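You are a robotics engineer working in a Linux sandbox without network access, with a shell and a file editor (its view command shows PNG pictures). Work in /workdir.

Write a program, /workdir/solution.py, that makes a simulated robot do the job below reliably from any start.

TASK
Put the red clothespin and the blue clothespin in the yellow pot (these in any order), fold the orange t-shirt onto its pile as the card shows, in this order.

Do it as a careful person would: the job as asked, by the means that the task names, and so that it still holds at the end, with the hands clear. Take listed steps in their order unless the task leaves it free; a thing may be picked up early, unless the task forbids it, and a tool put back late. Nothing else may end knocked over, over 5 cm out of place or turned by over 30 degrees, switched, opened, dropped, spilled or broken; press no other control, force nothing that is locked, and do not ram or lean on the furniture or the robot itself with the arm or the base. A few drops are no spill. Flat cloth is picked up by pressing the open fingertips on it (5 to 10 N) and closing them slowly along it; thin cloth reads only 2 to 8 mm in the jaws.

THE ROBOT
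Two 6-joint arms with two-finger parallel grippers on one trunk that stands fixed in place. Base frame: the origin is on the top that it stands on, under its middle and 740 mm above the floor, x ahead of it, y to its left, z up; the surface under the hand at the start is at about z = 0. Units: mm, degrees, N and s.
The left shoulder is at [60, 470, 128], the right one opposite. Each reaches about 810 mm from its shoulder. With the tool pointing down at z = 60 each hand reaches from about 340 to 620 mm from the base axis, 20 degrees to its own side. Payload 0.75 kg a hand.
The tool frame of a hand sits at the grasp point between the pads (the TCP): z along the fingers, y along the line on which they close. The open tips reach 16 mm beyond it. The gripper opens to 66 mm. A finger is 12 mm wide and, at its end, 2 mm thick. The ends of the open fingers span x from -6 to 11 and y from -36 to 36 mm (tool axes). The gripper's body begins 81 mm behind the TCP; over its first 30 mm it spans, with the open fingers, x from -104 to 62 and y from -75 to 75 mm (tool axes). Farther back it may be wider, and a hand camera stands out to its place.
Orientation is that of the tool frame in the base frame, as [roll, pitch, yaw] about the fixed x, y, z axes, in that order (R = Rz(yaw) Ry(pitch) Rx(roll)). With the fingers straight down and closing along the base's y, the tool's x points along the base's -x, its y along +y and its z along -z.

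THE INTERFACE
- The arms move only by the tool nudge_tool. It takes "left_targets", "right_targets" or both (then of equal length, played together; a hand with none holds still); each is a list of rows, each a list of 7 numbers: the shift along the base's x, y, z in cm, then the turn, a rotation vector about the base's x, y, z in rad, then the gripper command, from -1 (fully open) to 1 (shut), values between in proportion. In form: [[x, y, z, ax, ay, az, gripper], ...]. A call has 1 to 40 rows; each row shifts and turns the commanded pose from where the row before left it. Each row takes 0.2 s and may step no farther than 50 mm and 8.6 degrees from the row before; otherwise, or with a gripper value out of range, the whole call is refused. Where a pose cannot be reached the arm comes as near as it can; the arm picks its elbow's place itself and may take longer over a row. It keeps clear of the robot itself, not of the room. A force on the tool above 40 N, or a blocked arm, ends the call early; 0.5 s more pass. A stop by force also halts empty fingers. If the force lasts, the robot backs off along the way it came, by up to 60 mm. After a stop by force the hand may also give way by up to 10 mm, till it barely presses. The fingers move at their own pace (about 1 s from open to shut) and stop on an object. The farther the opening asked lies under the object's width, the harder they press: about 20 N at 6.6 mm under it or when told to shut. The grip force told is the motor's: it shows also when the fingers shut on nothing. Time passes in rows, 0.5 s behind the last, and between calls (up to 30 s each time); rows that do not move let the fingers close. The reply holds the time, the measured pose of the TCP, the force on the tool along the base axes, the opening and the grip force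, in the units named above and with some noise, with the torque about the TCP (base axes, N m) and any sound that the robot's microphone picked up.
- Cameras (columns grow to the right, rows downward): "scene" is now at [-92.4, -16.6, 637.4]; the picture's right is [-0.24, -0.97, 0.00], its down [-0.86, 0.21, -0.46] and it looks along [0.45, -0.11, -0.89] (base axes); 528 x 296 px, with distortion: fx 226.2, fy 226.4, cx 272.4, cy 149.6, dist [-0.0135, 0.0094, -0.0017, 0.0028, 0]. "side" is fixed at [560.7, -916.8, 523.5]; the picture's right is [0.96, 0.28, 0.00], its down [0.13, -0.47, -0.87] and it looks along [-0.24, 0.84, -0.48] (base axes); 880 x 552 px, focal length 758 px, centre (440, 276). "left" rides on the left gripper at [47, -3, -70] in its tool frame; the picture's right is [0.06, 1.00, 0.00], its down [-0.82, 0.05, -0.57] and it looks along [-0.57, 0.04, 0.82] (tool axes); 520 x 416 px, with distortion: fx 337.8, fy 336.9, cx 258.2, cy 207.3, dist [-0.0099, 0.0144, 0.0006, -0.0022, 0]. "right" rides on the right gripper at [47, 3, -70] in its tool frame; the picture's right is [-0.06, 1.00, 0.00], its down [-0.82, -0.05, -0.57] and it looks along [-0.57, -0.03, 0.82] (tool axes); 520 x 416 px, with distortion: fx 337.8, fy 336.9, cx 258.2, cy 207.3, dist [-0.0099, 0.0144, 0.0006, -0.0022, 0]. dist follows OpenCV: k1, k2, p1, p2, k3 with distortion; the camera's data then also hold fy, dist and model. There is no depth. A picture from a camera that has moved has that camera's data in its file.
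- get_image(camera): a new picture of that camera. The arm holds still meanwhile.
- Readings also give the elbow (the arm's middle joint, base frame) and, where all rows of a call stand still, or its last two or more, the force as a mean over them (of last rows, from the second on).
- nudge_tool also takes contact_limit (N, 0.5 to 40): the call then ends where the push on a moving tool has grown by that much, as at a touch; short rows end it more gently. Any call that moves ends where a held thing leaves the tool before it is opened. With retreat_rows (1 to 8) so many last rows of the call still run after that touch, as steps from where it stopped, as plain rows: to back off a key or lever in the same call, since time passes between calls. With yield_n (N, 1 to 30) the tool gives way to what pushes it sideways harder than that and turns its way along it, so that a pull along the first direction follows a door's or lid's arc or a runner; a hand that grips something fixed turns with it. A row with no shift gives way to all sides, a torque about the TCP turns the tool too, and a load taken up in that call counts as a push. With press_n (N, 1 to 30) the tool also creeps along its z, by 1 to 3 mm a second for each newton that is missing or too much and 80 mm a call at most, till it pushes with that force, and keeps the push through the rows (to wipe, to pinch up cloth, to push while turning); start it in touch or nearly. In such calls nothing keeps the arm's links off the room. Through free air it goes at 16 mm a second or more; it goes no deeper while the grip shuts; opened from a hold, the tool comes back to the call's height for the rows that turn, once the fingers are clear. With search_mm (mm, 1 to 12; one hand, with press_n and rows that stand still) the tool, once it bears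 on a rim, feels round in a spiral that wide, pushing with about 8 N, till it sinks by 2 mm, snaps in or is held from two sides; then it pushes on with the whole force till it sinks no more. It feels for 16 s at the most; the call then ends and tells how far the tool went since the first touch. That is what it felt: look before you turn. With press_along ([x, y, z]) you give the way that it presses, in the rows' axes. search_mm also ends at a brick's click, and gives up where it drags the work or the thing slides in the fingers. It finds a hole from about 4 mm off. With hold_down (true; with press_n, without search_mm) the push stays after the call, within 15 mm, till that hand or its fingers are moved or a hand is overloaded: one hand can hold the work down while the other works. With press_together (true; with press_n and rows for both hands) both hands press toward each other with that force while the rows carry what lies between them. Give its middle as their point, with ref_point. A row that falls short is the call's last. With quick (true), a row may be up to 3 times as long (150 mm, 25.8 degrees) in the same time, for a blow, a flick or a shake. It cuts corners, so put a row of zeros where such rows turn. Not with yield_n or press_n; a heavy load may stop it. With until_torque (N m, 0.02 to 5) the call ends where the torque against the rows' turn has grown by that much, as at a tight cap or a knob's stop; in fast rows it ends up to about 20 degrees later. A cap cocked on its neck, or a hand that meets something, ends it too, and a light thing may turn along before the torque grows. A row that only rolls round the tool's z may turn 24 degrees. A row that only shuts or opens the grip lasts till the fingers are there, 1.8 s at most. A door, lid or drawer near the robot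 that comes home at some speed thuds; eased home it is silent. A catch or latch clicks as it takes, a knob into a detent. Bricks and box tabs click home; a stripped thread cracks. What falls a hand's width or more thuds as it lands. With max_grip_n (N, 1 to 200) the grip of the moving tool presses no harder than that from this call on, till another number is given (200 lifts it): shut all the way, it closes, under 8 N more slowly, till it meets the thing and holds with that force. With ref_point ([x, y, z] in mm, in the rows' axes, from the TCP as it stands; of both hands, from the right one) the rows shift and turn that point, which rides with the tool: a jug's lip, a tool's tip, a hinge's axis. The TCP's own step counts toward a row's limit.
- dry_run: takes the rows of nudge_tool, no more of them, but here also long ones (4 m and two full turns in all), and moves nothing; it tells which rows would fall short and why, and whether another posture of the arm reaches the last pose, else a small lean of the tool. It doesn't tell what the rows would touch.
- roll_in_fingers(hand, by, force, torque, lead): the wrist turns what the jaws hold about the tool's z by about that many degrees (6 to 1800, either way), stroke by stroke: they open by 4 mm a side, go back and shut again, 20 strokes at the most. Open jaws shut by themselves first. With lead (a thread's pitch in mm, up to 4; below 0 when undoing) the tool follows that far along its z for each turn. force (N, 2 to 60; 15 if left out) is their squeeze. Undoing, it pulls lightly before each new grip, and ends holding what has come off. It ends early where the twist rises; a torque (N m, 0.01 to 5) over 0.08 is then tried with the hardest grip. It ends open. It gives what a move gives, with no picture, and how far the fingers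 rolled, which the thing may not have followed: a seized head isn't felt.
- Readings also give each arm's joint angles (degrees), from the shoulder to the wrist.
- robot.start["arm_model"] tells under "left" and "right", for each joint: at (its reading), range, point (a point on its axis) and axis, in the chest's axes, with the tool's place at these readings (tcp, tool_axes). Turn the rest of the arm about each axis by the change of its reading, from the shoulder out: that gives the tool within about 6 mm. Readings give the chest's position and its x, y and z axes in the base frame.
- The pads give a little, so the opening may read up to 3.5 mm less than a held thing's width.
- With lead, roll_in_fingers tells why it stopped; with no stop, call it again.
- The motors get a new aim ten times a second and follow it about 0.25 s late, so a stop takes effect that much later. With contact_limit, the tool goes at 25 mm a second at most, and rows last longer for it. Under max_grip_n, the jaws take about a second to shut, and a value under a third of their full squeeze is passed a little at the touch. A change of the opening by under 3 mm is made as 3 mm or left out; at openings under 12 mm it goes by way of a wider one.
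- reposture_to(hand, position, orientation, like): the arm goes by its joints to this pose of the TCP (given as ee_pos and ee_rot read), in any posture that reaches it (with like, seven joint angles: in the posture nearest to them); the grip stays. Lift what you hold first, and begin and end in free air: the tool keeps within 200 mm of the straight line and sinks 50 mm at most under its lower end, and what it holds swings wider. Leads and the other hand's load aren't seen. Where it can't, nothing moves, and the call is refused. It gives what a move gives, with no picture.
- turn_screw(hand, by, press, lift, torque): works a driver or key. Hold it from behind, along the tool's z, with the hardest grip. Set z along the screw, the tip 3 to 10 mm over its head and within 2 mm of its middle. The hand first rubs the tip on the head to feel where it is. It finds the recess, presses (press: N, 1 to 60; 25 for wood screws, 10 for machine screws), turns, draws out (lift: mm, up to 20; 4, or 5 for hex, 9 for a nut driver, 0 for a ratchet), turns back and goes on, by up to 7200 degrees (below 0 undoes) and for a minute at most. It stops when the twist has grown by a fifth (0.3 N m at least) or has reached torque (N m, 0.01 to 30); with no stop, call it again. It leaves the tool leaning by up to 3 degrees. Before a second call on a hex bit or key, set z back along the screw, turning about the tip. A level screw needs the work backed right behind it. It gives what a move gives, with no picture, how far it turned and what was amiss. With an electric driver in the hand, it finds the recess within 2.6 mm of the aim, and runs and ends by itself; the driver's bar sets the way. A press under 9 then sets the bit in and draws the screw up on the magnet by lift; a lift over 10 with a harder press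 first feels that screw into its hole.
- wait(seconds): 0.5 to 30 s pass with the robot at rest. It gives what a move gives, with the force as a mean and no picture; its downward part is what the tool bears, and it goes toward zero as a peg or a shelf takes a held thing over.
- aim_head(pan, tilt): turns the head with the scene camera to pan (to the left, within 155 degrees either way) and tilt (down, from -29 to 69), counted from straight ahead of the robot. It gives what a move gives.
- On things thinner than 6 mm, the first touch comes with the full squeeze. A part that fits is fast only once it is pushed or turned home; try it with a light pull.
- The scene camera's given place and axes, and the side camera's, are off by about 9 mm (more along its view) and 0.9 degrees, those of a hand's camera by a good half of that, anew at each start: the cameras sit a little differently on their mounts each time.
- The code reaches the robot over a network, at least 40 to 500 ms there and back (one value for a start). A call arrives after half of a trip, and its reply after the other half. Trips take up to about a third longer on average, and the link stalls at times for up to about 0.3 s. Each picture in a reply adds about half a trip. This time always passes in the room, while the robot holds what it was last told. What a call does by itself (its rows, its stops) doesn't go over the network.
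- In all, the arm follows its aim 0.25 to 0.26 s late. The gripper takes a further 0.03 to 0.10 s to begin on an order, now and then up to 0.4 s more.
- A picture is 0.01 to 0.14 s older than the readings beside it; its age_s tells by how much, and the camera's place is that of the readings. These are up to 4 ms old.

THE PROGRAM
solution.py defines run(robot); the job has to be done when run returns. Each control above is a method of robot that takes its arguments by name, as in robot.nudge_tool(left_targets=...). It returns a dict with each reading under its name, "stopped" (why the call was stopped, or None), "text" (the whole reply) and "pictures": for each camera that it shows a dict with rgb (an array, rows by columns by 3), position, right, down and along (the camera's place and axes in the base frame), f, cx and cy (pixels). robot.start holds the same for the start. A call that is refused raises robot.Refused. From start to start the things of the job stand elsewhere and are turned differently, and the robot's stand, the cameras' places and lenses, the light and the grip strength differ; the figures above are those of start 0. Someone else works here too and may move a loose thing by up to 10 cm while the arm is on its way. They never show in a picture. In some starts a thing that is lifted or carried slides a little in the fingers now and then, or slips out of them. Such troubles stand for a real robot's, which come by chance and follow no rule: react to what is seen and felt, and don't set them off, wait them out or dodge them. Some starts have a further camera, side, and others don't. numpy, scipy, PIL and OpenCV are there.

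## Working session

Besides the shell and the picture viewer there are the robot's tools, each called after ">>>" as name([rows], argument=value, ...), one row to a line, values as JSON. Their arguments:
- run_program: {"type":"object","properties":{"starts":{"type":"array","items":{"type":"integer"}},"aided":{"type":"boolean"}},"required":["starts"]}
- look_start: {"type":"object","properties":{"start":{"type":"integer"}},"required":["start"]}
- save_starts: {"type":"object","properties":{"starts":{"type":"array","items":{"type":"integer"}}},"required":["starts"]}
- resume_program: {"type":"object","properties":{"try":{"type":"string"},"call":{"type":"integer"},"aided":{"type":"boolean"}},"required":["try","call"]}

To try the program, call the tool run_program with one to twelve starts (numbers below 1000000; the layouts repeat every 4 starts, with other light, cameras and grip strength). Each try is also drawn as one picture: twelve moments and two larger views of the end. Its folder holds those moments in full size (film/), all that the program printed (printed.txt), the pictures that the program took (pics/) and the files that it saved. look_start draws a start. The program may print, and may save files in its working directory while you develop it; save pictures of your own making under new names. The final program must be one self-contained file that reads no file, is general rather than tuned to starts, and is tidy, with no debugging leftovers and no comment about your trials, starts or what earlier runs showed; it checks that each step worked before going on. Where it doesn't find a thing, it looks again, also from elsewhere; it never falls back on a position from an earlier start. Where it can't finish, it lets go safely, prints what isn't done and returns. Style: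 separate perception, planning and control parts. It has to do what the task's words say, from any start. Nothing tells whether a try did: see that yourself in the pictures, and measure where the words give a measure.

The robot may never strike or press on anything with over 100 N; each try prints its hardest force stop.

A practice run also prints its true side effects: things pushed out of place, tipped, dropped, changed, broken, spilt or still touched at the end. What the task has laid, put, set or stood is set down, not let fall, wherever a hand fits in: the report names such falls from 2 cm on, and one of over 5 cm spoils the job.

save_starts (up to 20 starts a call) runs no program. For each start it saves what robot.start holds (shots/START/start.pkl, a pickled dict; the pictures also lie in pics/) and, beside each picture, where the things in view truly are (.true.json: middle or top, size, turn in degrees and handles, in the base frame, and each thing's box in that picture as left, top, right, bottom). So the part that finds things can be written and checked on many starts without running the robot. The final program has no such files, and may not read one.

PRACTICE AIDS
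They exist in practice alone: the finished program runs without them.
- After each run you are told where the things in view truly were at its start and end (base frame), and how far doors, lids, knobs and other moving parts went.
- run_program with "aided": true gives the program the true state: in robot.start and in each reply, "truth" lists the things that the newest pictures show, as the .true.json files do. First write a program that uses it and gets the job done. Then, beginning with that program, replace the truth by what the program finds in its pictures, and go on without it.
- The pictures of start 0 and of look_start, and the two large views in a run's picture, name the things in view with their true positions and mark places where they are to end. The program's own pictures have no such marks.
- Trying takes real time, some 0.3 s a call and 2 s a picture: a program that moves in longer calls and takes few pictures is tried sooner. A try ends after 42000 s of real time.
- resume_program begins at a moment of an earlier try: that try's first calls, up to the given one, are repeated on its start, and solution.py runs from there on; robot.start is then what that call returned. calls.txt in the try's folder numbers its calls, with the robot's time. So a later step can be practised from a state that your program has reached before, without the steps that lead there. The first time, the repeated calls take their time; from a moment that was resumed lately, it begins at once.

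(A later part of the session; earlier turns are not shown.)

```bash
cd /workdir; wc -l p/*.py; cat p/1geometry.py p/2perception.py
```

```text
   93 p/1geometry.py
  310 p/2perception.py
  353 p/3planning.py
  178 p/4control.py
  296 p/5task.py
   69 p/dev.py
 1299 total
"""Puts the two clothespins in the pot, then folds the orange t-shirt onto its pile.

The shirt is unfolded by hanging it from its tips, laid out face down between pot and pile, and
folded as on the card. Only one hand reaches the pile, so the pile is slid to where both hands can
lay the folded shirt on it, and slid back afterwards. Units: mm, degrees and N, in the base frame.
"""
import math
from collections import namedtuple

import cv2
import numpy as np
from scipy.optimize import least_squares
from scipy.spatial import cKDTree
from scipy.spatial.transform import Rotation

# ================================================================ geometry

UP = np.array([0., 0., 1.])
AHEAD, LEFT = np.eye(2)


def norm(vector):
    return float(np.linalg.norm(vector))


def unit(vector):
    return np.asarray(vector, float) / max(norm(vector), 1e-9)


def heading(vector):
    return math.degrees(math.atan2(vector[1], vector[0]))


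def compass(degrees):
    return np.array([math.cos(math.radians(degrees)), math.sin(math.radians(degrees))])


def turned(vector):
    """A level direction, turned a quarter to the left."""
    return np.array([-vector[1], vector[0]])


def wrap(degrees, period=360.):
    return (degrees + period / 2) % period - period / 2


def point(xy, z):
    return np.array([xy[0], xy[1], z], float)


def spun(vector):
    """The matrix of a rotation vector."""
    return cv2.Rodrigues(np.asarray(vector, float))[0]


def twist_between(first, second):
    return Rotation.from_matrix(second @ first.T).as_rotvec()


class Frame(namedtuple('Frame', 'origin up')):
    """A shirt's own axes on the top: v runs along up from the hem's middle, u to the left of it."""

    @property
    def across(self):
        return turned(self.up)

    def way(self, *uv):
        return np.reshape(uv, (-1, 2)).squeeze() @ np.array([self.across, self.up])

    def place(self, *uv):
        return self.origin + self.way(*uv)

    def local(self, points):
        return (points - self.origin) @ np.array([self.across, self.up]).T


class Box(namedtuple('Box', 'middle axis length width')):
    def corners(self):
        return np.array([self.middle + along * self.axis * self.length / 2 + across * turned(self.axis) * self.width / 2
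                         for along, across in ((1, 1), (1, -1), (-1, -1), (-1, 1))])

    def beyond(self, points):
        """How far points lie outside the box; below zero inside it."""
        local = np.abs((points - self.middle) @ np.array([self.axis, turned(self.axis)]).T)
        return (local - [self.length / 2, self.width / 2]).max(-1)

    def facing(self, way):
        """The same box, described by the axis nearest to a direction."""
        if abs(self.axis @ way) < abs(turned(self.axis) @ way):
            return Box(self.middle, turned(self.axis), self.width, self.length).facing(way)
        return self._replace(axis=self.axis * math.copysign(1, self.axis @ way))


# ================================================================ perception

CELL = 2.
GRID = np.array([-80., -660.]) + CELL * np.stack(np.mgrid[:350, :660], -1)
COLOURS = {'orange': (11, 35, .36), 'yellow': (37, 68, .4), 'red': (-20, 10, .36),
           'blue': (195, 245, .32), 'green': (80, 175, .09)}    # hue from, hue to, least saturation
PIN_HEIGHT, POT_HEIGHT, PILE_HEIGHT = 17., 40., 42.

# Half of the spread shirt's outline as (u, v): each part with the corner at which it ends.
HALF_OUTLINE = (('hem', (156, 0)), ('side', (157, 247)), ('armpit', (194, 238)), ('cuff', (248, 315)),
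                ('sleeve', (146, 382)), ('shoulder', (52, 425)), ('neck', (0, 416)))
TELLING = {'hem': .6, 'side': .6, 'armpit': 2., 'cuff': 1.6, 'sleeve': 1.2, 'shoulder': 1., 'neck': 1.4}
SHIRT_LENGTH = 425.
CHEST_PRINT = (0., 308.)

Fit = namedtuple('Fit', 'frame score seen')     # seen: the share of each (part, side) found in the picture


class View:
    """One picture with its camera's geometry."""

    def __init__(self, picture, shift=(0., 0., 0.), twist=np.eye(3)):
        self.rgb = np.asarray(picture['rgb'])
        self.eye = np.asarray(picture['position'], float) + shift
        self.axes = twist @ np.column_stack([picture[name] for name in ('right', 'down', 'along')])
        self.lens = np.array([[picture['f'], 0, picture['cx']],
                              [0, picture.get('fy', picture['f']), picture['cy']], [0, 0, 1.]])
        self.dist = np.asarray(picture.get('dist', np.zeros(5)), float)

    def pixels(self, points):
        local = (np.asarray(points, float) - self.eye) @ self.axes
        x, y = np.moveaxis(np.clip(local[..., :2] / np.maximum(local[..., 2:], 1e-3), -2.5, 2.5), -1, 0)
        k1, k2, p1, p2, k3 = self.dist
        r2 = x * x + y * y
        radial = 1 + r2 * (k1 + r2 * (k2 + r2 * k3))
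        bent = np.stack([x * radial + 2 * p1 * x * y + p2 * (r2 + 2 * x * x),
                         y * radial + p1 * (r2 + 2 * y * y) + 2 * p2 * x * y], -1)
        return bent * np.diag(self.lens)[:2] + self.lens[:2, 2]

    def sample(self, image, points):
        return cv2.remap(image, self.pixels(points).astype(np.float32), None, cv2.INTER_LINEAR)

    def table_white(self):
        """The colour of the bare top, by which a picture's cast is taken out."""
        colours = self.sample(self.rgb, np.insert(GRID[70:240:2, 80:-80:2], 2, 0, -1)).reshape(-1, 3).astype(float)
        pale = colours[(np.ptp(colours, axis=1) < .3 * colours.max(1)) & (colours.min(1) > 60)]
        if len(pale) < 50:
            return np.full(3, 200.)
        return np.median(pale[pale.sum(1) >= np.median(pale.sum(1))], 0)


class Sheet:
    """A picture redrawn on a plane, true to scale for things in that plane."""

    def __init__(self, view, white, points):
        rgb = view.sample((view.rgb / white).astype(np.float32), points)
        hue, self.saturation, self.value = cv2.split(cv2.cvtColor(rgb, cv2.COLOR_RGB2HSV))
        self.hue = wrap(hue - 120) + 120

    def mask(self, colour):
        first, last, least = COLOURS[colour]
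        return (self.hue > first) & (self.hue < last) & (self.saturation > least) & (self.value > .12)


def grown(mask, by):
    size = 2 * int(round(abs(by) / CELL)) + 1
    change = cv2.dilate if by > 0 else cv2.erode
    return change(mask.astype(np.uint8), cv2.getStructuringElement(cv2.MORPH_ELLIPSE, (size, size))) > 0


def patches(mask):
    """The largest connected parts of a mask, largest first."""
    count, labels, stats, _ = cv2.connectedComponentsWithStats(mask.astype(np.uint8))
    return [labels == 1 + index for index in np.argsort(-stats[1:count, cv2.CC_STAT_AREA])[:6]]


def area(mask):
    return mask.sum() * CELL ** 2


def solid(mask, least):
    """The largest patch of a mask without specks and holes, or None if it is under an area."""
    for patch in patches(grown(grown(grown(mask, -2), 4), -2))[:1]:
        rim = cv2.findContours(patch.astype(np.uint8), cv2.RETR_EXTERNAL, cv2.CHAIN_APPROX_SIMPLE)[0]
        whole = cv2.fillPoly(np.zeros(patch.shape, np.uint8), rim, 1) > 0
        if area(whole) > least:
            return whole
    return None


def rim_of(mask):
    """The points of a patch's outline with their outward directions."""
    rim = max(cv2.findContours(mask.astype(np.uint8), cv2.RETR_EXTERNAL, cv2.CHAIN_APPROX_NONE)[0], key=len)
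    columns, rows = rim[::2, 0].T
    slope = np.stack(np.gradient(cv2.GaussianBlur(mask.astype(np.float32), (0, 0), 2.)), -1)[rows, columns]
    normals = -slope / np.maximum(np.linalg.norm(slope, axis=1, keepdims=True), 1e-6)
    return GRID[rows, columns] + normals * CELL / 2, normals


def box_of(mask):
    """The box along a patch's straight sides; round corners and small bumps do not count."""
    points, normals = rim_of(mask)
    angles = np.degrees(np.arctan2(normals[:, 1], normals[:, 0]))
    angle = max(range(90), key=lambda tried: np.sum(np.abs(wrap(angles - tried, 90)) < 10))
    for _ in range(3):
        ways = np.array([compass(angle + quarter) for quarter in (0, 90, 180, 270)])
        sides = [points[normals @ way > .9] if np.sum(normals @ way > .9) > 3 else points for way in ways]
        reach = [np.percentile(side @ way, 60) for side, way in zip(sides, ways)]
        moments = np.zeros(2)
        for side, way, far in zip(sides, ways, reach):
            near = side[np.abs(side @ way - far) < 7]
            if len(near) > 3:
                along, out = (near - near.mean(0)) @ turned(way), (near - near.mean(0)) @ way
                moments += along @ along, -along @ out
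        angle += heading(moments)
    middle = ways[0] * (reach[0] - reach[2]) / 2 + ways[1] * (reach[1] - reach[3]) / 2
    return Box(middle, ways[0], reach[0] + reach[2], reach[1] + reach[3])


def shirt_model(step=6.):
    """Points along the spread shirt's outline, their outward directions, their parts, and the polygon."""
    points, normals, parts = [], [], []
    corners = np.array([(0, 0)] + [corner for _, corner in HALF_OUTLINE], float)
    for side in (1, -1):
        for (part, _), start, end in zip(HALF_OUTLINE, corners, corners[1:]):
            count = round(norm(end - start) / step)
            points += [(start + (end - start) * (index + .5) / count) * (side, 1) for index in range(count)]
            normals += [-turned(unit(end - start)) * (side, 1)] * count
            parts += [(part, side)] * count
    return np.array(points), np.array(normals), parts, np.vstack([corners, corners[-2:0:-1] * (-1, 1)])


MODEL_POINTS, MODEL_NORMALS, MODEL_PARTS, MODEL_POLYGON = shirt_model()
MODEL_WEIGHTS = np.array([TELLING[part] for part, _ in MODEL_PARTS])


def drawn(polygon):
    cells = np.round((polygon - GRID[0, 0]) / CELL).astype(np.int32)[:, ::-1]
    return cv2.fillPoly(np.zeros(GRID.shape[:2], np.uint8), [cells], 1) > 0


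def likely_frames(points, normals, count=14, cell=10., size=140):
    """Lets each pair of like-facing points of picture and model vote for where the shirt lies."""
    corner = points.mean(0) - cell * size / 2
    middle = np.array([0., SHIRT_LENGTH / 2])
    found = []
    for angle in range(0, 360, 4):
        frame = Frame(np.zeros(2), compass(angle))
        seen, modelled = np.nonzero(normals @ frame.way(MODEL_NORMALS).T > .96)
        cells = ((points[seen] - frame.way(MODEL_POINTS - middle)[modelled] - corner) / cell).astype(int)
        votes = np.bincount(np.clip(cells, 0, size - 1) @ (size, 1), MODEL_WEIGHTS[modelled], size * size)
        votes = cv2.GaussianBlur(votes.reshape(size, size), (3, 3), .7)
        for _ in range(2):
            row, column = np.unravel_index(votes.argmax(), votes.shape)
            origin = corner + (np.array([row, column]) + .5) * cell - frame.way(middle)
            found.append((votes[row, column], frame._replace(origin=origin)))
            votes[max(row - 4, 0):row + 5, max(column - 4, 0):column + 5] = 0
    frames = []
    for _, frame in sorted(found, key=lambda entry: -entry[0]):
        if not any(frame.up @ kept.up > .985 and norm(frame.place(middle) - kept.place(middle)) < 40 for kept in frames):
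            frames.append(frame)
        if len(frames) == count:
            break
    return frames


def fit_shirt(mask):
    """Lays the model on as much of a patch's outline as lies flat."""
    points, normals = rim_of(mask)
    tree = cKDTree(np.hstack([points, normals * 14]))

    def refined(frame):
        for reach in (18, 14, 11, 9, 8, 8, 8, 8):
            model, ways = frame.place(MODEL_POINTS), frame.way(MODEL_NORMALS)
            misses, nearest = tree.query(np.hstack([model, ways * 14]))
            weights = np.maximum(1 - (misses / reach) ** 2, 0)[:, None]
            levers = model - frame.origin
            effects = np.column_stack([ways, (levers[:, 0] * ways[:, 1] - levers[:, 1] * ways[:, 0]) / 200]) * weights
            offsets = np.sum((points[nearest] - model) * ways * weights, 1)
            change = np.linalg.solve(effects.T @ effects + .3 * np.eye(3), effects.T @ offsets)
            frame = Frame(frame.origin + change[:2], compass(heading(frame.up) + math.degrees(change[2] / 200)))
        outside = area(mask & ~grown(drawn(frame.place(MODEL_POLYGON)), 8))
        score = 6 * MODEL_WEIGHTS @ np.maximum(1 - (misses / 11) ** 2, 0) - outside / 40
        return Fit(frame, score, {part: np.mean([miss < 11 for miss, name in zip(misses, MODEL_PARTS) if name == part])
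                                  for part in set(MODEL_PARTS)})

    return max(map(refined, likely_frames(points, normals)), key=lambda fit: fit.score)


def tip_of(mask, merit):
    """The point of a patch's outline with most merit, and the direction from there into the cloth."""
    points, _ = rim_of(mask)
    tip = points[np.argmax(merit(points))]
    cloth = GRID[mask]
    return tip, unit(cloth[np.linalg.norm(cloth - tip, axis=1) < 45].mean(0) - tip)


def edges_at(mask, frame, v):
    """The least and greatest u that a patch covers at some v, or None."""
    local = frame.local(GRID[mask])
    row = local[np.abs(local[:, 1] - v) < 5, 0]
    return (row.min(), row.max()) if len(row) else None


class Scene:
    """What one picture shows on the top."""

    def __init__(self, view, edge=None):
        self.view = view
        self.white = view.table_white()
        self.plans = {}
        self.edge = edge or self.front_edge()
        self.top = (GRID[..., 0] > -10) & (GRID[..., 0] < self.edge + 25) & (np.abs(GRID[..., 1]) < 610)

    def plan(self, z):
        if z not in self.plans:
            self.plans[z] = Sheet(self.view, self.white, np.insert(GRID, 2, z, -1))
        return self.plans[z]

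    def footprint(self, colour, *heights):
        """What has a colour at all these heights; so the sides of a thick thing do not widen it."""
        return np.all([self.top] + [self.plan(z).mask(colour) for z in heights], 0)

    def front_edge(self):
        """How far ahead the top ends."""
        bare = (self.plan(0).saturation < .09) & (self.plan(0).value > .6)
        share = bare[:, np.abs(GRID[0, :, 1]) < 280].mean(1)
        rows = np.flatnonzero(GRID[:, 0, 0] > 380)[:-5]
        drops = [share[row - 5:row].mean() - share[row:row + 5].mean() for row in rows]
        return float(GRID[rows[np.argmax(drops)], 0, 0])

    def pot(self):
        mask = solid(self.footprint('yellow', 4, POT_HEIGHT - 2), 4000)
        return None if mask is None else box_of(mask)

    def pile(self):
        mask = solid(self.footprint('green', PILE_HEIGHT - 14, PILE_HEIGHT - 4), 20000)
        return None if mask is None else box_of(mask).facing(AHEAD)

    def stack(self, near):
        """The pile with the folded shirt on it."""
        cloth = [np.any([self.plan(z).mask(colour) for colour in ('blue', 'green', 'orange')], 0)
                 for z in (4, PILE_HEIGHT + 12)]
        mask = solid(cloth[0] & cloth[1] & (near.beyond(GRID) < 80), 20000)
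        return None if mask is None else box_of(mask).facing(AHEAD)

    def pin(self, colour, z=PIN_HEIGHT / 2, within=True):
        mask = self.footprint(colour, z) & within
        for other in ('orange', 'green'):
            large = solid(self.footprint(other, z), 9000)
            if large is not None:
                mask &= ~grown(large, 12 if other == 'orange' else 24)
        for patch in patches(grown(mask, 4)):
            if 350 < area(patch & mask) < 3200:
                points = GRID[patch & mask]
                axis = np.linalg.eigh(np.cov(points.T))[1][:, 1]
                along, across = ((points - points.mean(0)) @ way for way in (axis, turned(axis)))
                if 45 < np.ptp(along) < 110 and np.ptp(across) < 42:
                    middle = points.mean(0) + axis * (along.min() + along.max()) / 2
                    return Box(middle, axis, np.ptp(along), np.ptp(across))
        return None

    def shirt(self, *heights):
        return solid(self.footprint('orange', *heights), 6000)

    def shows_print(self, frame):
        chest = np.linalg.norm(GRID - frame.place(CHEST_PRINT), axis=-1) < 32
        return area(chest & ~self.plan(4).mask('orange')) > 400

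    def hanging_length(self, held):
        """How far the shirt hangs down from a point."""
        way = unit(held[:2] - self.view.eye[:2])
        drop, aside = np.mgrid[0:held[2]:CELL, -170:170:CELL]
        points = held - drop[..., None] * UP + aside[..., None] * point(turned(way), 0)
        mask = solid(Sheet(self.view, self.white, points).mask('orange'), 1000)
        return 0. if mask is None else float(drop[mask].max())


def find_fingertips(view, at, turn):
    """The pixel of the shut fingers' point, which stands dark against the top; None if unclear."""
    tip, root = view.pixels([at, at - 36 * turn[:, 2]])
    way = unit(tip - root)
    scale = norm(at - view.eye) / view.lens[0, 0]
    along, across = np.mgrid[-70:60, -60:61] / scale
    pixels = (tip + along[..., None] * way + across[..., None] * turned(way)).astype(np.float32)
    light = cv2.remap((view.rgb / view.table_white()).max(2).astype(np.float32), pixels, None, cv2.INTER_CUBIC)
    for threshold in (.42, .36, .3):
        dark = light < threshold
        if not dark[:10].any():
            break
        labels = cv2.connectedComponents(dark.astype(np.uint8))[1]
        finger = labels == np.bincount(labels[:10][dark[:10]]).argmax()
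        last = np.flatnonzero(finger.any(1))[-1]
        if 25 < last < 125 and finger[last - 8].sum() <= 26:
            return pixels[last, int(round(np.nonzero(finger[last - 6:last + 1])[1].mean()))]
    return None


def fit_camera(picture, tips, pixels):
    """The shift and turn of a camera that put the fingertips where they were seen."""
    def camera(change):
        return change[:3], spun(change[3:] / 1000)

    def misses(change):
        seen = (View(picture, *camera(change)).pixels(tips) - pixels).ravel()
        return np.r_[seen / np.sqrt(1 + np.abs(seen) / 2) / 1.2, change[:3] / 8, change[3:] / 14]

    return camera(least_squares(misses, np.zeros(6), x_scale=10).x)
```

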